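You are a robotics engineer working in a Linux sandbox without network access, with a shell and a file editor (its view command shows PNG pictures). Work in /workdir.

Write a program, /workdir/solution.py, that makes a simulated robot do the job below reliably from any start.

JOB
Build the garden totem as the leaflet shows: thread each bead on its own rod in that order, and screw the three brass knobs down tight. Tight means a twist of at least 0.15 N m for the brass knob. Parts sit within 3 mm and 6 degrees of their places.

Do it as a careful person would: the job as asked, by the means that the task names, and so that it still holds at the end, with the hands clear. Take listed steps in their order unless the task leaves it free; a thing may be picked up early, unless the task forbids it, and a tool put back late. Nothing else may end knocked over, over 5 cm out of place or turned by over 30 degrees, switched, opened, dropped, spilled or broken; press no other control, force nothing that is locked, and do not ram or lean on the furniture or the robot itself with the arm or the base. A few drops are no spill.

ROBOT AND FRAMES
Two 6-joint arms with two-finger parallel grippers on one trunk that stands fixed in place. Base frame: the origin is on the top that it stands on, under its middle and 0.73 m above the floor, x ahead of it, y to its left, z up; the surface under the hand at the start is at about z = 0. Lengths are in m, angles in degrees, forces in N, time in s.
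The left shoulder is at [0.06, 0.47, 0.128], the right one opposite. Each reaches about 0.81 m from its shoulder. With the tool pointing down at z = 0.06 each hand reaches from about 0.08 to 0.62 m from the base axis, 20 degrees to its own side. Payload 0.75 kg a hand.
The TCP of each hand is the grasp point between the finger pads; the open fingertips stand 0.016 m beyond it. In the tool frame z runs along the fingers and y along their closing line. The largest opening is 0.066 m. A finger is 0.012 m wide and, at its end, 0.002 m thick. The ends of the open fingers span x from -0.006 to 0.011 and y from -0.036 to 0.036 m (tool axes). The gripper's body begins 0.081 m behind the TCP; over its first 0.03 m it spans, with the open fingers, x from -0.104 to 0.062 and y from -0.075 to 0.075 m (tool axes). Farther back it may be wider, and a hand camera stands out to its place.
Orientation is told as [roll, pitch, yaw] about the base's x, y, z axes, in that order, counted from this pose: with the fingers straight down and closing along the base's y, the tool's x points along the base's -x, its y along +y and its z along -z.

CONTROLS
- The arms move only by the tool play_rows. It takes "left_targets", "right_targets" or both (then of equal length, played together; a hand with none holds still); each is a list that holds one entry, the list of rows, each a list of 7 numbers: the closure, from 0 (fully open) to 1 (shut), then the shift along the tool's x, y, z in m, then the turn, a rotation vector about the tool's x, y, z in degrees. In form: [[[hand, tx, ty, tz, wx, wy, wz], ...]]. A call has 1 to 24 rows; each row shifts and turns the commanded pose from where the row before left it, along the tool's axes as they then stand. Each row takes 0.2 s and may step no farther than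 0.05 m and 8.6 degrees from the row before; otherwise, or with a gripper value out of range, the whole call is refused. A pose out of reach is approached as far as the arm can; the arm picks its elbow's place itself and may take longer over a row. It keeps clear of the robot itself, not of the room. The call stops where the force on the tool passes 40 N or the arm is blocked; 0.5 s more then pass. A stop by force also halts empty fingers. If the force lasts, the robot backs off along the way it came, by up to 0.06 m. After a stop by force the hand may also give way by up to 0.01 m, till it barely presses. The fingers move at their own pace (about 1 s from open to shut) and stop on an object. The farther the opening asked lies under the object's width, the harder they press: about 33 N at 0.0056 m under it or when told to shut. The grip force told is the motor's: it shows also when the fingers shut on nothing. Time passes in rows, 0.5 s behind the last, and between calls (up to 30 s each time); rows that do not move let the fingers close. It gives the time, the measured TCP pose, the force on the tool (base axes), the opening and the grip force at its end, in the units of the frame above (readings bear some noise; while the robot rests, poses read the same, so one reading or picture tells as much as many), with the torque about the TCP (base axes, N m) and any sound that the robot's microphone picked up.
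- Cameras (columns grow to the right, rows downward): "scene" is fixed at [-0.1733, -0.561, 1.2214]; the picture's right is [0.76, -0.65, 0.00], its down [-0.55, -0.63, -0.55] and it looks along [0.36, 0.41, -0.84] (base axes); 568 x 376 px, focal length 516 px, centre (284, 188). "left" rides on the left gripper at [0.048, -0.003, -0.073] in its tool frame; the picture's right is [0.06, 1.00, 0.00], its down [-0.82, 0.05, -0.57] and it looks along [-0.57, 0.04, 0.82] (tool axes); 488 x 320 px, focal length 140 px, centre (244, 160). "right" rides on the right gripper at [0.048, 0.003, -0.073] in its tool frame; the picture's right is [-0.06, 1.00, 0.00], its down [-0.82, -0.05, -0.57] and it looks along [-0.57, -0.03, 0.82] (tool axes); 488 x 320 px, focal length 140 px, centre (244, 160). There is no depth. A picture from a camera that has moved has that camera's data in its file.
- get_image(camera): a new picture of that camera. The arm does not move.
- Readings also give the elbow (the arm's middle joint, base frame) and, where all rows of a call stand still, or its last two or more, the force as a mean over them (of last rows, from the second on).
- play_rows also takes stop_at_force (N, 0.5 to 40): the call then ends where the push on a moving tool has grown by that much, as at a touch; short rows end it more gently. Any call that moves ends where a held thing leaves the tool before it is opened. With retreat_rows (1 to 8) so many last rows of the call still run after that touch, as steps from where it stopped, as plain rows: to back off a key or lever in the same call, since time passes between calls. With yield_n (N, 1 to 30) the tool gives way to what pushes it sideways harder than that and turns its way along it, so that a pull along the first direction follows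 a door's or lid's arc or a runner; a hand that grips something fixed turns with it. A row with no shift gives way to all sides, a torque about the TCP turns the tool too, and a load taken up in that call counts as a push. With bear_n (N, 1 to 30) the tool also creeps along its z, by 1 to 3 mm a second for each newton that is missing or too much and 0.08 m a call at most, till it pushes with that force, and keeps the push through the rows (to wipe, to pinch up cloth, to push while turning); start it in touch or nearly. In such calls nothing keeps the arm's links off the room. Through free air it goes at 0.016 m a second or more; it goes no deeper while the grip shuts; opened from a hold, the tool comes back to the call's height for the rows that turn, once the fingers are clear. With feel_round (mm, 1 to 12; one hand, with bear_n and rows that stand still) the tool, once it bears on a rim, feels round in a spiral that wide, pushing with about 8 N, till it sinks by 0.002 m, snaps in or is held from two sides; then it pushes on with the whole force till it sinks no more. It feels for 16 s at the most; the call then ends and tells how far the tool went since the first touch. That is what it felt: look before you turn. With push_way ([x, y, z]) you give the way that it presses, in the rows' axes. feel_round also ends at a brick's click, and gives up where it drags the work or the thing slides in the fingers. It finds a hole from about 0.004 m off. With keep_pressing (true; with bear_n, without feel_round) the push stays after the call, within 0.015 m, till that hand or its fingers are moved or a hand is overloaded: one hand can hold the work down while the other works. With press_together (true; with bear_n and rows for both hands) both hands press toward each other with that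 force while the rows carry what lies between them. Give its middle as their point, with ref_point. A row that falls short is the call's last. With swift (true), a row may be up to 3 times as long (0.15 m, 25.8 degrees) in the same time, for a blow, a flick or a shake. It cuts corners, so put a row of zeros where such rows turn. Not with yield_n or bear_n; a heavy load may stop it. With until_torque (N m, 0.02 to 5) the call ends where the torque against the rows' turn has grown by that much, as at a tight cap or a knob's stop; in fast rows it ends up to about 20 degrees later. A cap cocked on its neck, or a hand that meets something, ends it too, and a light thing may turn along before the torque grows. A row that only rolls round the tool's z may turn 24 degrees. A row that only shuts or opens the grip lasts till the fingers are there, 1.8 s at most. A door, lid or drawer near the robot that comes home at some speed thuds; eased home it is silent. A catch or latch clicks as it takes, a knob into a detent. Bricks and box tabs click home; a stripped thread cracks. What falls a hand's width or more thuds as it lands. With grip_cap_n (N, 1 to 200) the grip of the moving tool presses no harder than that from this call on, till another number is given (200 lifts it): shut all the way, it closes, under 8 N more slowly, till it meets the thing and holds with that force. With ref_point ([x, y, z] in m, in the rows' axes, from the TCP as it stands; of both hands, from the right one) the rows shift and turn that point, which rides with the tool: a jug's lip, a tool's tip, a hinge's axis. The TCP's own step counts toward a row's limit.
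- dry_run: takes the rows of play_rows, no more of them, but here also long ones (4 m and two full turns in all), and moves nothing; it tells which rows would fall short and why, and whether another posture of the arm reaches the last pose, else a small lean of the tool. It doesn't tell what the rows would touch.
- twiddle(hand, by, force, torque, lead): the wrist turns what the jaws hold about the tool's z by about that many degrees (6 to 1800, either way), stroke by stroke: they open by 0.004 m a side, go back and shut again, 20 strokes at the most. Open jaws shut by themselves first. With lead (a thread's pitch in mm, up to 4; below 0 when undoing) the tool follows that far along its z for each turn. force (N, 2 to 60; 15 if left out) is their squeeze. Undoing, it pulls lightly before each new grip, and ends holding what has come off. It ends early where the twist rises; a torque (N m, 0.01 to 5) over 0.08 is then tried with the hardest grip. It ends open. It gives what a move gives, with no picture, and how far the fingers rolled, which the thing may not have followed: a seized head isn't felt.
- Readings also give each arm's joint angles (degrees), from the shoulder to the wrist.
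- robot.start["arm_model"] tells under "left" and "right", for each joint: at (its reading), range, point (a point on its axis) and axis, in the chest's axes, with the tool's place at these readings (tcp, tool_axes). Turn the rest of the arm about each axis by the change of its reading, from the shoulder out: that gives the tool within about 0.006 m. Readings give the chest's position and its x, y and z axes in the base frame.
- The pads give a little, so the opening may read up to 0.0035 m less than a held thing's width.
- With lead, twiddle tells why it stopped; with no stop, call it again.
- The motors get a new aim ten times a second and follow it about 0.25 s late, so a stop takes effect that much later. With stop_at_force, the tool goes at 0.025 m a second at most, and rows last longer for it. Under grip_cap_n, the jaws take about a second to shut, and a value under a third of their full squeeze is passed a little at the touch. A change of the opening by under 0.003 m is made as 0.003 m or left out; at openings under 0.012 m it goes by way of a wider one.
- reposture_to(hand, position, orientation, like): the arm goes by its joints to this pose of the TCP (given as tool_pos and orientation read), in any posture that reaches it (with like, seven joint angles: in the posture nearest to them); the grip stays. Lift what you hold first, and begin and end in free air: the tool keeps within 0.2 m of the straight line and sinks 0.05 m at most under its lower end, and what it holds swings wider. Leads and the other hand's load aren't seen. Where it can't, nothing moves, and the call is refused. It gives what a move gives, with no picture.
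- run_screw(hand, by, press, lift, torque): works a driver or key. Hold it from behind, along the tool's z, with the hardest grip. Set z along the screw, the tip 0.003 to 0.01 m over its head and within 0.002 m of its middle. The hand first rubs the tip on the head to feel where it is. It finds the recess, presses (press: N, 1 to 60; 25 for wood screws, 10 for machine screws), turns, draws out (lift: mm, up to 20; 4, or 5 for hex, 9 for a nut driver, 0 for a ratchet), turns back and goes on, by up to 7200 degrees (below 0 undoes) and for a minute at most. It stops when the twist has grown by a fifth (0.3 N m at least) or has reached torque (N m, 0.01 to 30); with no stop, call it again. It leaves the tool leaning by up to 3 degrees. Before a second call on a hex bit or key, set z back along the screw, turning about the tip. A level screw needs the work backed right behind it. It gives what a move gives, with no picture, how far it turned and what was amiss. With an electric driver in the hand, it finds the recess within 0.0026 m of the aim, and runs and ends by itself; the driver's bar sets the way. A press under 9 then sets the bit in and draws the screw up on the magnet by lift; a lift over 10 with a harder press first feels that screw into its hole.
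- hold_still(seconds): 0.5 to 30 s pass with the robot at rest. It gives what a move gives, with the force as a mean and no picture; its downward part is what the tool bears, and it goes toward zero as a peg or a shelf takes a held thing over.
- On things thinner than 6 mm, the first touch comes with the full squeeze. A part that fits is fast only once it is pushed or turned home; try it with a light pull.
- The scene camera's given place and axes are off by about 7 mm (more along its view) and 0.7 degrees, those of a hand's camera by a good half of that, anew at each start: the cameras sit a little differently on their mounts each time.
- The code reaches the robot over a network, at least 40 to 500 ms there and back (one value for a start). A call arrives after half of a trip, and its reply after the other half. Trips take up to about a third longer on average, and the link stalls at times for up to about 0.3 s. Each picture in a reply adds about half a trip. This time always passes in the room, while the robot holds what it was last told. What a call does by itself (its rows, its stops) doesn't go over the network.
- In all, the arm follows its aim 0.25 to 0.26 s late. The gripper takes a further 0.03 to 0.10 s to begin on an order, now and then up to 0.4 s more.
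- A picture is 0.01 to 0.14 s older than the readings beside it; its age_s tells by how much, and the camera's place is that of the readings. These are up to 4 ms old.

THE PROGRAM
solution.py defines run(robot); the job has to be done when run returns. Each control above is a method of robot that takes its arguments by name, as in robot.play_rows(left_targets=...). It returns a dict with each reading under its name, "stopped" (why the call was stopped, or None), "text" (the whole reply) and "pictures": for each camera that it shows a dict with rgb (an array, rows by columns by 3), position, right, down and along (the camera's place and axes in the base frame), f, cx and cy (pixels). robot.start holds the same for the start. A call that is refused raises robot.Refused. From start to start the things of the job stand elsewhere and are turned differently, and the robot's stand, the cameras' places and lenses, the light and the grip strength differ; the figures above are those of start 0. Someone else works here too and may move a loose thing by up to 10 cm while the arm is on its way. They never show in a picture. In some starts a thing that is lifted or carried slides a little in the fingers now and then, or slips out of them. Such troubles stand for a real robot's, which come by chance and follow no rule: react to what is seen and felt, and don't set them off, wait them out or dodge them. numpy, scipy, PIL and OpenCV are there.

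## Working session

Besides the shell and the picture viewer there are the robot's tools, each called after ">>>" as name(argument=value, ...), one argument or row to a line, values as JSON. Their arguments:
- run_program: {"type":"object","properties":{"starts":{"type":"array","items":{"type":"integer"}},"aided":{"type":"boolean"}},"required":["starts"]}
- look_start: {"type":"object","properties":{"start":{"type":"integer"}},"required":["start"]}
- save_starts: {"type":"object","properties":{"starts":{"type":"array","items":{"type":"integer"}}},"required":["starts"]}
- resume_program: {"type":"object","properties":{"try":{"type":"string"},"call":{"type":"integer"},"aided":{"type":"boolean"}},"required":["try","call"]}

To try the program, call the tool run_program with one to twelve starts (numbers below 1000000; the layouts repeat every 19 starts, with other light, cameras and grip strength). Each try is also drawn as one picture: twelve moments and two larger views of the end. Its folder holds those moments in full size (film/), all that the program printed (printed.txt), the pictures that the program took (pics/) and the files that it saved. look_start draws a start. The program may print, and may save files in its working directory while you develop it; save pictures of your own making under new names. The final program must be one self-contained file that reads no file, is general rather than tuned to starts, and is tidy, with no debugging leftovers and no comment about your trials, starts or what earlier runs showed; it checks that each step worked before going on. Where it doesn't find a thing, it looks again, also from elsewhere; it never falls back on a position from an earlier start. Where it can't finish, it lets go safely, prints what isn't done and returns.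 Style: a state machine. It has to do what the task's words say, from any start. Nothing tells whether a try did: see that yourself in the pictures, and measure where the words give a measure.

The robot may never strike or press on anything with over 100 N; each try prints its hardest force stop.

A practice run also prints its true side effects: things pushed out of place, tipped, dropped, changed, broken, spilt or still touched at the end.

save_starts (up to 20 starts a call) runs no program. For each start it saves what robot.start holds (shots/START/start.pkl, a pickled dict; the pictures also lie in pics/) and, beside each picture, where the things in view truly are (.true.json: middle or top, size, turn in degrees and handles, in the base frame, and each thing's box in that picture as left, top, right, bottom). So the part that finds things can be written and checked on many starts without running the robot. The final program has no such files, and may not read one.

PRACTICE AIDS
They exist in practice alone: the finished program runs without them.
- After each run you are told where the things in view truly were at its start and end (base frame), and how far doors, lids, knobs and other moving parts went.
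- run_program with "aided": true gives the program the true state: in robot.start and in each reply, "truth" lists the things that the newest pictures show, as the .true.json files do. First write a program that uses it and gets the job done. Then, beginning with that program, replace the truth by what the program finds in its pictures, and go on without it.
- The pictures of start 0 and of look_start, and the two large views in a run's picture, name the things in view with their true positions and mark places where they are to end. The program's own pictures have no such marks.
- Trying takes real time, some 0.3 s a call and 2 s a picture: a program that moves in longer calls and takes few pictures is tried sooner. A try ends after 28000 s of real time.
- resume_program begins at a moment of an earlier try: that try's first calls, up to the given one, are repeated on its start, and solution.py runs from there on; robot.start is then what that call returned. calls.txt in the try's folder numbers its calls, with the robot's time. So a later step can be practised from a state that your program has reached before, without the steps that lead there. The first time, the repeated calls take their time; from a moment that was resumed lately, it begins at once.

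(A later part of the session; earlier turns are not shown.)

```bash
cd /workdir && ls && cat build.py && cat src/p1_geometry.py
```

```text
a.txt
all7.sh
b.txt
build.py
cal1.py
cal2.py
cal3.pkl
cal3.py
col.py
crops.py
data.py
dev.py
exp1.py
exp2.py
exp3.py
exp4.py
exp5.py
exp6.py
exp7.py
exp8.py
exp9.py
fric.py
gt
gt.py
lib0.py
lib1.py
lib2.py
mont.py
pics
plotj.py
runs
shape.py
shots
solution.py
src
start0
t1.py
t10.py
t11.py
t12.py
t2.py
t3.py
t4.py
t5.py
t6.py
t7.py
t8.py
t9.py
totem.py
v
import glob,sys
def source():
    return ''.join(open(f).read() for f in sorted(glob.glob('/workdir/src/p*.py')))
if __name__=='__main__':
    s=source()
    open('/workdir/totem.py','w').write(s)
    if len(sys.argv)>1:
        open('/workdir/solution.py','w').write(s+(open('/workdir/src/dev.py').read() if sys.argv[1]=='dev' else ''))
    print(len(s.split('\n')),'lines')
"""Build the garden totem: thread sixteen beads on three rods and screw three knobs down tight.

The hand cameras survey the table and calibrate both arms on what they see. A state machine then
takes the parts one by one in the leaflet's order: look, grasp, check, thread or screw, check.
Lengths are in metres and angles in radians, unless a name says degrees.
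"""
from dataclasses import dataclass, field
from itertools import product

import cv2
import numpy as np
from scipy.optimize import linear_sum_assignment
from scipy.spatial.transform import Rotation

DEG = np.pi / 180
UP = np.array([0.0, 0.0, 1.0])

# ---------------------------------------------------------------------------------------------
# The kit
# ---------------------------------------------------------------------------------------------

# The leaflet's rods from left to right as seen from the label, each from the bottom up.
LEAFLET = (
    ("green disc", "white round", "brown tapered", "blue disc", "yellow barrel"),
    ("blue barrel", "yellow disc", "green round", "white tapered", "brown disc", "blue round"),
    ("brown round", "white disc", "blue tapered", "green barrel", "yellow tapered"),
)
KNOB = "brass knob"
BEADS = [kind for stack in LEAFLET for kind in stack]

BOARD_SIZE = np.array([0.28, 0.76, 0.012])
BASE_SIZE = np.array([0.0886, 0.2288, 0.029])     # the label lies along the base's -x edge
SHEET_SIZE, SHEET_LEAN = np.array([0.297, 0.42, 0]), 30 * DEG
ROD_PLACES = (0.08, 0.0, -0.08)               # along the base's y
ROD_RADIUS = 0.0028
THREAD = 0.010                                # a rod's length above its last bead


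def circle(radius, height, count=32):
    angle = np.arange(count) * 2 * np.pi / count
    return np.stack([radius * np.cos(angle), radius * np.sin(angle), np.full(count, height)], 1)


class Shape:
    """A convex solid of revolution about z, given by (radius, height) corners in millimetres."""

    def __init__(self, corners, symmetric=True):
        corners = np.array(corners) / 1000
        self.symmetric = symmetric
        self.face = corners[-1]
        self.hole = np.array([0.0033, self.face[1] - np.sign(self.face[1]) * 0.002])
        self.corners = np.r_[corners, corners * [1, -1]] if symmetric else corners
        self.points = np.concatenate([circle(*corner) for corner in self.corners])
        self.radius, self.half = self.corners.max(0)

    def extent(self, cosine):
        """How far the solid reaches in a direction that has this cosine to its axis."""
        return (self.corners @ [np.sqrt(max(0.0, 1 - cosine ** 2)), cosine]).max()


SHAPES = {
    "disc": Shape([(26, 3.8), (12.1, 8.5)]),
    "round": Shape([(17.3, 5), (9.2, 14)]),
    "tapered": Shape([(21.5, 3.1), (9.1, 11.4)]),
    "barrel": Shape([(15, 5), (13.6, 13)]),
    "knob": Shape([(2.5, 11), (6.8, 9.5), (9.9, 6.5), (12, 3), (12.5, -1), (12.3, -6), (11.8, -11)],
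                  symmetric=False),
}


def shape_of(kind):
    return SHAPES[kind.split()[1]]


def stack_height(kinds):
    return sum(2 * shape_of(kind).half for kind in kinds)


# ---------------------------------------------------------------------------------------------
# Rotations and the arms' kinematics (all of it works on stacks of poses as well)
# ---------------------------------------------------------------------------------------------

SIDES = {"left": 1, "right": -1}
SHOULDERS = {side: np.array([0.06, 0.47 * sign, 0.128]) for side, sign in SIDES.items()}
UPPER_ARM, FOREARM, HAND, ELBOW_OFFSET = 0.3059, 0.3, 0.1998, 11.22 * DEG
TOOL_DOWN = np.diag([-1.0, 1.0, -1.0])


def unit(vector):
    return vector / (np.linalg.norm(vector, axis=-1, keepdims=True) + 1e-12)


def angle_between(a, b):
    return np.arccos(np.clip(np.sum(unit(a) * unit(b), axis=-1), -1, 1))


def turn(axis, angle):
    """Rotation about axis 0 (x), 1 (y) or 2 (z)."""
    i, j = (axis + 1) % 3, (axis + 2) % 3
    matrix = np.zeros(np.shape(angle) + (3, 3))
    matrix[..., axis, axis] = 1
    matrix[..., i, i] = matrix[..., j, j] = np.cos(angle)
    matrix[..., j, i] = np.sin(angle)
    matrix[..., i, j] = -matrix[..., j, i]
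    return matrix


def rotation(vector):
    return cv2.Rodrigues(np.asarray(vector, float))[0]


def rotation_vector(matrix):
    return Rotation.from_matrix(matrix).as_rotvec()


def swing(start, end):
    """The shortest rotation that takes one direction to another."""
    return rotation(unit(np.cross(start, end) + [1e-9, 0, 0]) * angle_between(start, end))


def hand_pose(azimuth, lean, roll=0.0):
    """Fingers down, leaning towards the azimuth; a positive lean has the camera underneath."""
    return turn(2, azimuth) @ turn(1, np.pi - lean) @ turn(2, roll)


def forward(side, joints):
    """TCP position and tool axes at these joint angles."""
    q = np.moveaxis(np.asarray(joints), -1, 0)
    waist = turn(2, q[0])
    forearm = waist @ turn(1, q[1] + q[2])
    axes = forearm @ turn(2, q[3]) @ turn(1, q[4]) @ turn(2, q[5])
    upper = waist @ turn(1, q[1] + ELBOW_OFFSET)
    links = UPPER_ARM * upper[..., 2] + FOREARM * forearm[..., 2] + HAND * axes[..., 2]
    return SHOULDERS[side] + links, axes


def inverse(side, position, axes):
    """Elbow-up joint angles for a pose; out of reach, the elbow comes out straight."""
    x, y, z = np.moveaxis(position - HAND * axes[..., 2] - SHOULDERS[side], -1, 0)
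    cosine = (x * x + y * y + z * z - UPPER_ARM ** 2 - FOREARM ** 2) / (2 * UPPER_ARM * FOREARM)
    bend = np.arccos(np.clip(cosine, -1, 1))
    waist = np.arctan2(y, x)
    upper = np.arctan2(np.hypot(x, y), z) - np.arctan2(FOREARM * np.sin(bend),
                                                       UPPER_ARM + FOREARM * np.cos(bend))
    wrist = np.swapaxes(turn(2, waist) @ turn(1, upper + bend), -1, -2) @ axes
    return np.stack([waist, upper - ELBOW_OFFSET, bend + ELBOW_OFFSET,
                     np.arctan2(wrist[..., 1, 2], wrist[..., 0, 2]),
                     np.arccos(np.clip(wrist[..., 2, 2], -1, 1)),
                     np.arctan2(wrist[..., 2, 1], -wrist[..., 2, 0])], -1)



def joint_twists(side, joints):
    """Columns that tell how each joint moves the hand: shift at the origin, then turn."""
    q = joints
    waist = turn(2, q[0])
    forearm = waist @ turn(1, q[1] + q[2])
    hand = forearm @ turn(2, q[3]) @ turn(1, q[4])
    elbow = SHOULDERS[side] + UPPER_ARM * (waist @ turn(1, q[1] + ELBOW_OFFSET))[:, 2]
    wrist = elbow + FOREARM * forearm[:, 2]
    axes = np.array([UP, waist[:, 1], waist[:, 1], forearm[:, 2], hand[:, 1], hand[:, 2]])
    points = np.array([SHOULDERS[side]] * 2 + [elbow] + [wrist] * 3)
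    return np.r_[np.cross(points, axes).T, axes.T]
```

```bash
cd /workdir && cat src/p2_vision.py
```

```text
# ---------------------------------------------------------------------------------------------
# Pictures, and fitting known solids to the edges in them
# ---------------------------------------------------------------------------------------------

def ramp(value, low, high):
    return np.clip((value - low) / (high - low), 0, 1)


# How well a colour suits a material, from its log redness, yellowness and lightness against wood.
MATERIALS = {
    "green": lambda r, y, light: ramp(-r, 0.12, 0.3) * ramp(0.6 * y - r, 0.1, 0.3),
    "blue": lambda r, y, light: ramp(-y, 0.28, 0.5),
    "brown": lambda r, y, light: ramp(r - 0.5 * y, 0.05, 0.15) * ramp(r, 0, 0.1),
    "yellow": lambda r, y, light: ramp(y, 0.15, 0.4),
    "brass": lambda r, y, light: ramp(y, 0.12, 0.35),
    "white": lambda r, y, light: (ramp(-r - y, 0.08, 0.2) * ramp(light, -0.7, -0.3)
                                  * ramp(-np.hypot(r, y), -0.42, -0.3)),
    "wood": lambda r, y, light: ramp(r + y, -0.17, -0.07) * ramp(-np.hypot(r, y), -0.22, -0.12),
    "slate": lambda r, y, light: (ramp(-r - y, 0.1, 0.25) * ramp(-light, -0.1, 0.15)
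                                  * ramp(-np.hypot(r, y), -0.5, -0.38)),
    "dark": lambda r, y, light: ramp(-light, 0.2, 1.1),
}

# Two edges of a finger that meet its tip, as the hand camera sees them; y counts from the pad.
FINGER_EDGES = np.array([[0.0150, 0.0139, -0.015], [0.0084, 0.0007, 0.016],
                         [-0.0016, 0.0006, 0.016], [-0.0141, 0.0035, -0.025]])
FINGER_ROOT = np.array([[0.019, 0.025, -0.036], [0.019, 0.09, -0.04], [0.02, 0.09, -0.07],
                        [-0.028, 0.005, -0.07]])


class Unknown:
    """Six numbers that a fit may change; each is held to zero by its spread."""

    def __init__(self, spread):
        self.loosen(spread)

    def loosen(self, spread):
        self.spread, self.value = np.array(spread, float), np.zeros(6)

    def shift(self, step):
        self.value = self.value + step


class Calibration:
    """How one arm's joints and its camera differ from what the readings say."""

    def __init__(self, side, picture, position, axes):
        self.side = side
        self.camera_position = (picture["position"] - position) @ axes
        self.camera_axes = axes.T @ picture_axes(picture)
        self.joints = Unknown(np.array([0.9, 0.6, 0.7, 2.3, 1.5, 2.3]) * DEG)
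        self.mount = Unknown([0.004] * 3 + [0.4 * DEG] * 3)
        self.wood = np.log([150.0, 129.0, 104.0])


def picture_axes(picture):
    return np.stack([picture["right"], picture["down"], picture["along"]], 1)


class View:
    """A hand camera's picture, placed by the arm's calibration."""

    def __init__(self, calibration, picture, gap):
        self.calibration, self.gap = calibration, gap
        self.rgb = picture["rgb"].astype(np.float32)
        self.size = np.array(self.rgb.shape[1::-1])
        self.focal, self.centre = picture["f"], np.array([picture["cx"], picture["cy"]]) - 0.5
        axes = picture_axes(picture) @ calibration.camera_axes.T
        position = picture["position"] - axes @ calibration.camera_position
        self.reading = inverse(calibration.side, position, axes)
        self.play = Unknown([0.03 * DEG] * 6)
        self.place()

    def place(self):
        calibration, mount = self.calibration, self.calibration.mount.value
        self.joints = self.reading + calibration.joints.value + self.play.value
        self.tool_position, self.tool_axes = forward(calibration.side, self.joints)
        self.position = self.tool_position + self.tool_axes @ (calibration.camera_position
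                                                               + mount[:3])
        self.axes = self.tool_axes @ rotation(mount[3:]) @ calibration.camera_axes
        self.bare = self.cover()

    def project(self, points):
        local = (points - self.position) @ self.axes
        depth = local[..., 2]
        return self.centre + self.focal * local[..., :2] / np.maximum(depth, 1e-3)[..., None], depth

    def rays(self, pixels):
        flat = (pixels - self.centre) / self.focal
        return flat @ self.axes[:, :2].T + self.axes[:, 2]

    def on_level(self, pixels, height):
        rays = self.rays(pixels)
        return self.position + rays * (height - self.position[2]) / np.minimum(rays[..., 2:], -0.05)

    def sample(self, pixels):
        return cv2.remap(self.rgb, pixels.astype(np.float32), None, cv2.INTER_LINEAR,
                         borderMode=cv2.BORDER_REPLICATE)

    def tint(self, colours):
        red, green, blue = np.moveaxis(np.log(colours + 4) - self.calibration.wood, -1, 0)
        return red - green, green - blue, (red + green + blue) / 3

    def finger(self, points, sign):
        return self.tool_position + ((points + [0, self.gap / 2, 0]) * [1, sign, 1]) @ self.tool_axes.T

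    def cover(self, bodies=(), fingers=True):
        """For each pixel, the height of the highest solid in it: what is lower is hidden there."""
        solids = [(contour.level, contour.points) for body in bodies
                  for contour in body.contours(self) if contour.solid]
        if fingers:
            solids += [(np.inf, self.finger(np.r_[FINGER_EDGES, FINGER_ROOT], sign))
                       for sign in (1, -1)]
        cover = np.full(self.rgb.shape[:2], -1, np.float32)
        for level, points in sorted(solids, key=lambda solid: solid[0]):
            pixels, depth = self.project(points)
            if np.sum(depth > 0.01) >= 3:
                hull = cv2.convexHull(pixels[depth > 0.01].round().astype(np.int32))
                cv2.fillConvexPoly(cover, hull, float(level))
                cv2.polylines(cover, [hull], True, float(level), 7 if level == np.inf else 3)
        cover[:2] = cover[-16:] = cover[:, :2] = cover[:, -2:] = np.inf
        return cover

    def sees(self, points, cover, level):
        pixels, depth = self.project(points)
        cells = np.clip(pixels.round(), 0, self.size - 1).astype(int)
        return (depth > 0.02) & (cover[cells[..., 1], cells[..., 0]] <= level + 0.004)


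@dataclass
class Contour:
    """An edge to look for: the outline of some points, with the materials on its two sides."""
    points: np.ndarray
    level: float
    inside: str = None
    outside: str = None
    trust: float = 0.0        # what an edge counts for that has other colours beside it
    solid: bool = False
    closed: bool = True


class Body(Unknown):
    """A rigid thing; a fit shifts and turns it along the base's axes."""
    held = False

    def __init__(self, position, axes=np.eye(3), spread=np.zeros(6)):
        super().__init__(spread)
        self.position, self.axes = np.array(position, float), axes

    def shift(self, step):
        super().shift(step)
        self.position, self.axes = self.position + step[:3], rotation(step[3:]) @ self.axes

    def world(self, points):
        return self.position + points @ self.axes.T

    def local(self, points):
        return (points - self.position) @ self.axes


class Part(Body):
    """A bead or a knob."""

    def __init__(self, kind, position, axis=UP, spread=np.zeros(6)):
        super().__init__(position, swing(UP, axis), spread)
        self.kind, self.colour, self.shape = kind, kind.split()[0], shape_of(kind)

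    @property
    def axis(self):
        return self.axes[:, 2]

    @property
    def tilt(self):
        return np.arccos(np.clip(abs(self.axis[2]) if self.shape.symmetric else self.axis[2], -1, 1))

    def contours(self, view):
        level, (radius, height) = self.position[2], self.shape.face
        trust = 0.35 if self.colour == "white" or "barrel" in self.kind else 0.0
        found = [Contour(self.world(self.shape.points), level, self.colour, None, trust, True)]
        for end in (height, -height)[:1 + self.shape.symmetric]:
            sight = view.position - self.position - end * self.axis
            facing = np.sign(end) * unit(sight) @ self.axis
            if facing > 0.35 and self.shape.symmetric:
                found.append(Contour(self.world(circle(radius, end)), level, None, self.colour, trust))
            if facing > 0.5:
                found.append(Contour(self.world(circle(*self.shape.hole * [1, np.sign(end)])),
                                     level, "dark"))
        return found


def box_points(size):
    """Points along the edges of a box's top and bottom, with the origin in the middle of its top."""
    run = np.linspace(-0.5, 0.5, 12)
    ring = [(u, v) for w in run for u, v in ((w, 0.5), (w, -0.5), (0.5, w), (-0.5, w))]
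    return np.array([(u, v, drop) for u, v in ring for drop in (0, -1)]) * size


class Board(Body):
    POINTS = box_points(BOARD_SIZE)

    def contours(self, view):
        return [Contour(self.world(self.POINTS), 0.0, "wood")]

    def inside(self, points):
        """How far inside the board's edge these points lie."""
        return (BOARD_SIZE[:2] / 2 - abs(self.local(points)[..., :2])).min(-1)

    def ground(self, points):
        return np.where(self.inside(points) > 0, self.position[2], 0.0)


class Leaflet(Body):
    """The sheet on its stand: x runs up it from the middle of its foot, z points off its face."""
    PANEL = box_points([0.072, 0.174, 0]) + [0.042, -0.106, 0]
    SHEET = box_points(SHEET_SIZE) + [SHEET_SIZE[0] / 2, 0, 0]

    def contours(self, view):
        return [Contour(self.world(self.PANEL), 0.0, "dark"),
                Contour(self.world(self.SHEET), 0.0, trust=0.3)]


class Base(Body):
    """The totem's base with its rods; stacks holds the kinds that each rod bears."""
    POINTS = box_points(BASE_SIZE)

    def __init__(self, position, axes, spread):
        super().__init__(position, axes, spread)
        self.stacks = [[] for _ in LEAFLET]

    def on_rod(self, rod, height):
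        return self.world(np.array([0, ROD_PLACES[rod], height]))

    def tip(self, rod):
        return self.on_rod(rod, stack_height(LEAFLET[rod]) + THREAD)

    def top(self, rod):
        return self.on_rod(rod, stack_height(self.stacks[rod]))

    def contours(self, view):
        top = self.world(self.POINTS[::2])
        found = [Contour(top, self.position[2], "slate", "wood", solid=True)]
        for rod, stack in enumerate(self.stacks):
            if KNOB not in stack:
                ends = [end + circle(ROD_RADIUS, 0, 12) for end in (self.top(rod), self.tip(rod))]
                found.append(Contour(np.concatenate(ends), self.tip(rod)[2], trust=0.5, solid=True))
        return found


class Fingers(Body):
    """The open fingers: they ride with the camera, so they show how it is mounted."""
    held = True

    def contours(self, view):
        return [Contour(view.finger(FINGER_EDGES, sign)[::-sign], 0.0, "dark", closed=False)
                for sign in (1, -1)]


@dataclass
class Edges:
    """What was found along a contour, point by point."""
    points: np.ndarray
    normals: np.ndarray     # in the picture, outwards
    offsets: np.ndarray     # how many pixels farther out the edge lies
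    clarity: np.ndarray     # from 0 to 1
    lengths: np.ndarray     # how much of the contour each point stands for


def trace(view, contour, cover, reach):
    """Search across a contour for its edge, by up to reach pixels; None if it is out of sight."""
    pixels, depth = view.project(contour.points)
    order = np.flatnonzero(depth > 0.02)
    if len(order) < 3:
        return None
    if contour.closed:
        hull = cv2.convexHull(pixels[order].astype(np.float32), returnPoints=False)[:, 0]
        order = order[np.r_[hull, hull[0]]]
    steps = np.diff(pixels[order], axis=0)
    arc = np.r_[0, np.cumsum(np.hypot(*steps.T) + 1e-9)]
    spacing = np.clip(arc[-1] / 40, 1.2, 5)
    marks = np.arange(0.5, arc[-1], spacing)
    edge = np.searchsorted(arc, marks) - 1
    share = ((marks - arc[edge]) / np.diff(arc)[edge])[:, None]
    points = contour.points[order[edge]] * (1 - share) + contour.points[order[edge + 1]] * share
    seen = view.sees(points, cover, contour.level)
    if seen.sum() < 5:
        return None
    points, normals = points[seen], unit(steps[edge[seen], ::-1] * [1, -1])
    pixels, depth = view.project(points)

    offsets = np.arange(-2 * reach - 4, 2 * reach + 5) / 2
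    colours = view.sample(pixels[:, None] + offsets[:, None] * normals[:, None])
    inner, outer = colours[:, 2:-6] + colours[:, 3:-5], colours[:, 5:-3] + colours[:, 6:-2]
    contrast = np.linalg.norm(outer - inner, axis=2) / ((outer + inner).mean(2) + 120)
    gate, tint = np.full(contrast.shape, contour.trust), view.tint(colours)
    for material, sign in ((contour.inside, 1), (contour.outside, -1)):
        if material:
            suits = MATERIALS[material](*tint)
            suits = (suits[:, :-2] + suits[:, 1:-1] + suits[:, 2:]) / 3
            gate = np.maximum(gate, sign * (suits[:, :-6] - suits[:, 6:]))
    offsets, rows = offsets[4:-4], np.arange(len(points))
    merit = np.sqrt(contrast) * gate * np.exp(-0.5 * (offsets / reach) ** 2)
    best = np.clip(merit.argmax(1), 1, len(offsets) - 2)
    for _ in range(2):
        best = np.clip(best - 1 + np.argmax([contrast[rows, best + k] for k in (-1, 0, 1)], 0),
                       1, len(offsets) - 2)
    before, peak, after = (contrast[rows, best + k] for k in (-1, 0, 1))
    bend = np.minimum(before - 2 * peak + after, -1e-6)
    found = offsets[best] + np.clip((before - after) / (4 * bend), -0.5, 0.5)
    clarity = gate[rows, best] * ramp(peak, 0.01, 0.08)
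    return Edges(points, normals, found, clarity, spacing * depth / view.focal)


def trace_body(view, body, cover, reach):
    traces = [trace(view, contour, cover, reach) for contour in body.contours(view)]
    columns = zip(*(vars(edges).values() for edges in traces if edges))
    return Edges(*map(np.concatenate, columns)) if any(traces) else None


def wrenches(view, edges):
    """How many pixels each point moves along its normal per shift and turn about the origin."""
    local = (edges.points - view.position) @ view.axes
    depth = local[:, 2:]
    slope = np.c_[edges.normals, -np.sum(edges.normals * local[:, :2] / depth, 1)]
    push = (slope * view.focal / depth) @ view.axes.T
    return np.c_[push, np.cross(edges.points, push)]


def twists(centre, axes):
    """Columns for shifts along these axes and turns about them, through the centre."""
    return np.block([[axes, np.cross(centre, axes.T).T], [np.zeros((3, 3)), axes]])


def adjust(bodies, views, reaches, others=(), calibrate=False):
    """Move the bodies, and with calibrate the cameras, till their contours lie on the edges."""
    held = any(body.held for body in bodies)
    unknowns = [body for body in bodies if body.spread.any()]
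    if calibrate:
        calibrations = list(dict.fromkeys(view.calibration for view in views))
        unknowns += [u for c in calibrations for u in (c.joints, c.mount)]
        unknowns += [view.play for view in views]
    slots = {unknown: np.arange(6) + 6 * k for k, unknown in enumerate(unknowns)}
    stiffness = np.concatenate([np.maximum(u.spread, 1e-6) ** -2.0 for u in unknowns])
    covers = [{False: view.cover(others) if others else view.bare,
               True: view.cover(fingers=False) if held else None} for view in views]
    for reach in reaches:
        terms = []
        for (view, cover), body in product(zip(views, covers), bodies):
            edges = trace_body(view, body, cover[body.held], reach)
            if not edges:
                continue
            motions = {body: twists(body.position, np.eye(3))} if body in slots else {}
            if calibrate:
                motions[view.calibration.mount] = -twists(view.position, view.tool_axes)
            if calibrate and not body.held:
                joints = -joint_twists(view.calibration.side, view.joints)
                motions[view.calibration.joints] = motions[view.play] = joints
            terms.append((edges, np.concatenate([slots[unknown] for unknown in motions]),
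                          wrenches(view, edges) @ np.hstack(list(motions.values()))))
        pull = -stiffness * np.concatenate([unknown.value for unknown in unknowns])
        step = np.zeros(len(pull))
        for scale in (reach, reach / 2, reach / 4):
            matrix, vector = np.diag(stiffness), pull.copy()
            for edges, columns, jacobian in terms:
                miss = (edges.offsets - jacobian @ step[columns]) / max(scale, 0.5)
                weighted = jacobian.T * (2 * edges.clarity / (1 + miss ** 2))
                matrix[np.ix_(columns, columns)] += weighted @ jacobian
                vector[columns] += weighted @ edges.offsets
            step = np.linalg.solve(matrix, vector)
        for unknown, slot in slots.items():
            unknown.shift(step[slot])
        for view in views if calibrate else ():
            view.place()


def evidence(body, views, others=()):
    """How much of a body's contours lies on clear edges, and how much is in sight, per view."""
    total = np.zeros(2)
    for view in views:
        edges = trace_body(view, body, view.cover(others, fingers=not body.held), 2)
        if edges:
            on_edge = edges.clarity * np.exp(-(edges.offsets / 1.1) ** 2)
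            total += edges.lengths @ on_edge, edges.lengths.sum()
    return total / max(len(views), 1)


def agreement(body, views, others=()):
    """The share, from 0 to 1, of a body's visible contours that lies on clear edges."""
    confirmed, in_sight = evidence(body, views, others)
    return confirmed / max(in_sight, 1e-6)
```

```bash
cd /workdir && cat src/p3_scene.py
```

```text
# ---------------------------------------------------------------------------------------------
# Finding the things on the table
# ---------------------------------------------------------------------------------------------

GLAZES = ("green", "blue", "brown", "yellow", "white")
FLAT = [0.05, 0.05, 0.0007, 0.3 * DEG, 0.3 * DEG, 0.1]     # spreads of a part that sits flat
FREE = [0.05, 0.05, 0.006, 0.4, 0.4, 0.4]                  # and of one that may lie anyhow
STANDING = [0.05, 0.05, 0.001, 0.6 * DEG, 0.6 * DEG, 0.1]  # and of the base
SEEN = 0.3                                                 # agreement that shows a thing is there


def grid(xs, ys, height):
    return np.stack([*np.meshgrid(xs, ys, indexing="ij"), np.full((len(xs), len(ys)), height)], -1)


def learn_wood(views):
    """Take each camera's colour for the board, whose middle lies straight ahead of the robot."""
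    points = grid(np.arange(0.24, 0.44, 0.01), np.arange(-0.3, 0.31, 0.01), BOARD_SIZE[2])
    for calibration in {view.calibration for view in views}:
        colours = [view.sample(view.project(points)[0])[view.sees(points, view.bare, 0)]
                   for view in views if view.calibration is calibration]
        logs = np.log(np.concatenate(colours) + 4)
        light = logs.mean(1, keepdims=True)
        calibration.wood = np.median(logs - light, 0) + np.median(light)


def blobs(view):
    """Patches of a part's size in a glaze that stands out, as (glaze, pixel, height)."""
    tint = view.tint(cv2.GaussianBlur(view.rgb, (0, 0), 0.6))
    for glaze in GLAZES[:-1]:
        mask = ((MATERIALS[glaze](*tint) > 0.5) & (view.bare < 0)).astype(np.uint8)
        for outline in cv2.findContours(mask, cv2.RETR_EXTERNAL, cv2.CHAIN_APPROX_SIMPLE)[0]:
            moments = cv2.moments(cv2.convexHull(outline))
            if moments["m00"] >= 6:
                pixel = np.array([moments["m10"], moments["m01"]]) / moments["m00"]
                depth = view.project(view.on_level(pixel, 0.023))[1]
                area = moments["m00"] * (depth / view.focal) ** 2 / np.linalg.norm(view.rays(pixel))
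                if 0.012 < 2 * np.sqrt(area / np.pi) < 0.07:
                    yield glaze, pixel, 0.023


def holes(view):
    """Dark pits in a bare clay face, as (the glaze round it or else "barrel", pixel, height)."""
    light = cv2.GaussianBlur(np.log(view.rgb[..., 0] + 20), (0, 0), 0.8)
    pits = (light == cv2.erode(light, np.ones((7, 7)))) & (view.bare < 0)
    pits &= cv2.blur(light, (9, 9)) - light > 0.08
    for pixel in np.argwhere(pits)[:, ::-1].astype(float):
        rings = view.on_level(pixel, 0.031) + [circle(0.0075, 0), circle(0.015, -0.003)]
        face, body = np.moveaxis(view.tint(view.sample(view.project(rings)[0])), 1, 0)
        depth = np.sort(face[2])[1] - view.tint(view.sample(pixel[None, None]))[2].item()
        if depth > 0.25 and MATERIALS["wood"](*face).mean() > 0.4:
            share, glaze = max((MATERIALS[glaze](*body).mean(), glaze) for glaze in GLAZES)
            yield glaze if share > 0.4 else "barrel", pixel, 0.031


def sightings(view):
    return [(word, pixel, height) for word, pixel, height in (*blobs(view), *holes(view))
            if within_sight(view, view.on_level(pixel, height))]


def within_sight(view, point):
    sight = view.position - point
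    return np.linalg.norm(sight) < 0.48 and unit(sight)[2] > 0.45 and -0.1 < point[0] < 0.8


def align_views(views):
    """A first calibration: the joint offsets that bring all sightings of a part together."""
    seen = [(view, word, pixel, height) for view in views for word, pixel, height in sightings(view)
            if view.on_level(pixel, height)[0] < 0.47]
    alike = np.array([[a[0] is not b[0] and a[1] == b[1] for b in seen] for a in seen])
    calibrations = list(dict.fromkeys(view.calibration for view in views))
    stiffness = np.concatenate([c.joints.spread for c in calibrations]) ** -2.0
    for blur in np.geomspace(0.02, 0.004, 10):
        motions = {view: joint_twists(view.calibration.side, view.joints) for view in views}
        points, jacobian = np.zeros((len(seen), 2)), np.zeros((len(seen), 2, len(stiffness)))
        for k, (view, _, pixel, height) in enumerate(seen):
            point, ray = view.on_level(pixel, height), view.rays(pixel)
            moves = motions[view][:3] + np.cross(motions[view][3:].T, point).T
            slot = 6 * calibrations.index(view.calibration)
            points[k] = point[:2]
            jacobian[k, :, slot:slot + 6] = moves[:2] - np.outer(ray[:2] / ray[2], moves[2])
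        bonds = alike * np.exp(-np.sum((points[:, None] - points) ** 2, 2) / (2 * blur ** 2))
        bonds /= np.sqrt(np.outer(bonds.sum(1) + 1, bonds.sum(1) + 1)) * blur ** 2
        springs = np.diag(bonds.sum(1)) - bonds
        pull = -stiffness * np.concatenate([c.joints.value for c in calibrations])
        matrix = np.diag(stiffness)
        for axis in range(2):
            matrix += jacobian[:, axis].T @ springs @ jacobian[:, axis]
            pull -= jacobian[:, axis].T @ springs @ points[:, axis]
        for calibration, step in zip(calibrations, np.linalg.solve(matrix, pull).reshape(-1, 6)):
            calibration.joints.shift(step)
        for view in views:
            view.place()


def overlay(views, points, material):
    """How well each point of a grid suits a material, mostly by the nearest views of it."""
    total, weights = 0, 1e-3
    for view in views:
        weight = view.sees(points, view.bare, 0) / np.sum((points - view.position) ** 2, -1) ** 2
        suits = MATERIALS[material](*view.tint(view.sample(view.project(points)[0])))
        total, weights = total + weight * suits, weights + weight
    return (total / weights).astype(np.float32)


def find_rectangle(views, material, size, height):
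    """The place and axes of the level rectangle that best stands out as this material."""
    cell = 0.005
    points = grid(np.arange(0.05, 0.62, cell), np.arange(-0.55, 0.55, cell), height)
    suits = overlay(views, points, material)
    span = np.arange(-int(size[1] / cell * 0.7), int(size[1] / cell * 0.7) + 1) * cell
    best = []
    for yaw in np.arange(-90, 90, 4) * DEG:
        outside = (abs(grid(span, span, 0) @ turn(2, yaw)) - size / 2)[..., :2].max(-1)
        inner, rim = outside < 0, (outside >= 0) & (outside < 0.025)
        kernel = (inner / inner.sum() - rim / rim.sum()).astype(np.float32)
        match = cv2.filter2D(suits, -1, kernel, borderType=cv2.BORDER_REPLICATE)
        best.append((match.max(), yaw, match.argmax()))
    _, yaw, cell_index = max(best)
    return points.reshape(-1, 3)[cell_index], turn(2, yaw)


def best_views(views, point, count):
    """Near views that show a point, from directions as different as there are."""
    views = [view for view in views if within_sight(view, point)
             and view.sees(point + circle(0.015, 0, 4), view.bare, 0).all()]
    chosen = []

    def cost(view):
        sight = view.position - point
        repeats = sum(np.exp(-angle_between(sight, c.position - point) / 0.3) for c in chosen)
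        return np.linalg.norm(sight) * (1 + repeats)

    while views and len(chosen) < count:
        chosen.append(min(views, key=cost))
        views.remove(chosen[-1])
    return chosen


def seeds(views):
    """Places at which several sightings agree, each with a word of the kinds it may be."""
    seen = {}
    for view in views:
        for word, pixel, height in sightings(view):
            seen.setdefault(word, []).append(view.on_level(pixel, height)[:2])
    for word, points in seen.items():
        points = np.array(points)
        while len(points):
            apart = np.linalg.norm(points[:, None] - points, axis=2)
            middle = np.exp(-(apart / 0.008) ** 2).sum(1).argmax()
            group = points[apart[middle] < 0.011]
            place = np.r_[group.mean(0), 0.02]
            if len(group) >= min(2, len(best_views(views, place, 3)) / 2):
                yield word, place
            points = points[apart[middle] > 0.019]


def lying_axes(kind):
    """The ways other than flat in which a kind may come to rest."""
    tilts, count = ((40, 125), 6) if kind == KNOB else ((35, 90), 4)
    return [turn(2, azimuth) @ turn(1, tilt * DEG) @ UP for tilt in tilts
            for azimuth in np.arange(count) * (np.pi if tilt == 90 else 2 * np.pi) / count]


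class Scene:
    """Where everything is. Loose parts are those that still have to go on a rod."""

    def __init__(self, views):
        learn_wood(views)
        adjust([Fingers(np.zeros(3))], views[::2], (20, 10, 5), calibrate=True)
        for view in views:
            view.place()
        align_views(views)
        place, axes = find_rectangle(views, "wood", BOARD_SIZE, BOARD_SIZE[2])
        self.board = Board(place, axes, [0.02, 0.02, 0, 0, 0, 0.05])
        adjust([self.board], views, (6, 3))
        self.leaflet = Leaflet(self.board.world(BOARD_SIZE * [0.5, 0, -1] + [0.034, 0, 0]),
                               axes @ turn(1, SHEET_LEAN - np.pi / 2),
                               [0.02, 0.03, 0.001, 0.003, 0.01, 0.06])
        adjust([self.leaflet], views, (14, 8, 5))
        self.base, self.loose = None, []
        self.find_base(views)
        self.find_parts(views)
        self.refine(views)

    def refine(self, views):
        """Fit all things and both calibrations together."""
        beads = [part for part in self.loose if part.kind != KNOB]
        adjust([self.board, self.base, *beads, Fingers(np.zeros(3))], views, (4, 3, 2),
               self.bodies(), calibrate=True)
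        adjust([self.leaflet], views, (3, 2), self.bodies())
        for part in self.loose:
            self.settle(part, best_views(views, part.position, 5))

    def missing(self):
        kinds = BEADS + [KNOB] * len(LEAFLET)
        for kind in [part.kind for part in self.loose] + sum(self.base.stacks, []):
            kinds.remove(kind)
        return kinds

    def threaded(self):
        return [Part(kind, self.base.on_rod(rod, stack_height(stack[:k]) + shape_of(kind).half))
                for rod, stack in enumerate(self.base.stacks) for k, kind in enumerate(stack)]

    def bodies(self, without=None):
        return [body for body in [self.base, *self.loose, *self.threaded()] if body is not without]

    def find_base(self, views):
        """Look for the base, and tell its front by the label; True if it shows clearly."""
        height = BOARD_SIZE[2] + BASE_SIZE[2]
        base = Base(*find_rectangle(views, "slate", BASE_SIZE, height), STANDING)
        adjust([base], views, (5, 3))
        label = grid(np.linspace(0.027, 0.038, 4), np.linspace(-0.04, 0.04, 12), 0)
        back, front = (overlay(views, base.world(label * sign), "dark").mean() for sign in (1, -1))
        if front > back:
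            base.axes = base.axes @ turn(2, np.pi)
        if self.base:
            base.stacks = self.base.stacks
        self.base = base
        return agreement(base, best_views(views, base.position, 4), self.threaded()) > SEEN

    def try_part(self, kind, place, axis, views):
        """Fit one kind at a place; gives the length of contour that speaks for it, and the part."""
        part = Part(kind, place, axis, FREE)
        part.position[2] = self.board.ground(place) + part.shape.extent(-axis[2])
        adjust([part], views, (4, 3, 2))
        clearance = part.position[2] - part.shape.extent(-part.axis[2])
        if not -0.006 < clearance < BOARD_SIZE[2] + 0.008 or np.hypot(*part.value[:2]) > 0.02:
            return 0.0, part
        confirmed, in_sight = evidence(part, views)
        return confirmed - 0.2 * in_sight, part

    def find_parts(self, views):
        """Look for all kinds that are missing, and take the best fits as loose parts."""
        wanted, tried = self.missing(), []

        def overlaps(place, radius):
            return any(np.hypot(*(place - part.position)[:2]) < 0.7 * (radius + part.shape.radius)
                       for part in self.loose)

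        places = [(word, place, best_views(views, place, 3)) for word, place in seeds(views)
                  if self.leaflet.local(place)[2] > 0 or abs(self.leaflet.local(place)[1]) > 0.22]
        for upright, enough in ((True, 0.07), (False, 0.005)):
            for (word, place, near), kind in product(places, sorted(set(wanted))):
                suits = word in kind.replace("brass", "yellow")
                if suits and near and not overlaps(place, 0.005):
                    tried += [self.try_part(kind, place, axis, near)
                              for axis in ([UP] if upright else lying_axes(kind))]
            for score, part in sorted(tried, key=lambda trial: -trial[0]):
                if (score > enough and part.kind in wanted
                        and not overlaps(part.position, part.shape.radius)):
                    wanted.remove(part.kind)
                    self.loose.append(part)
                    self.settle(part, best_views(views, part.position, 5))

    def settle(self, part, views):
        """Set a part flat on the board or table if it is nearly so, and fit it again."""
        edge = abs(self.board.inside(part.position))
        flat = part.tilt < (25 if edge > part.shape.radius else 8) * DEG
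        if flat:
            part.axes = np.eye(3)
            part.position[2] = self.board.ground(part.position) + part.shape.half
        part.loosen(FLAT if flat else FREE)
        adjust([part], views, (3, 2), self.bodies(without=part))
```

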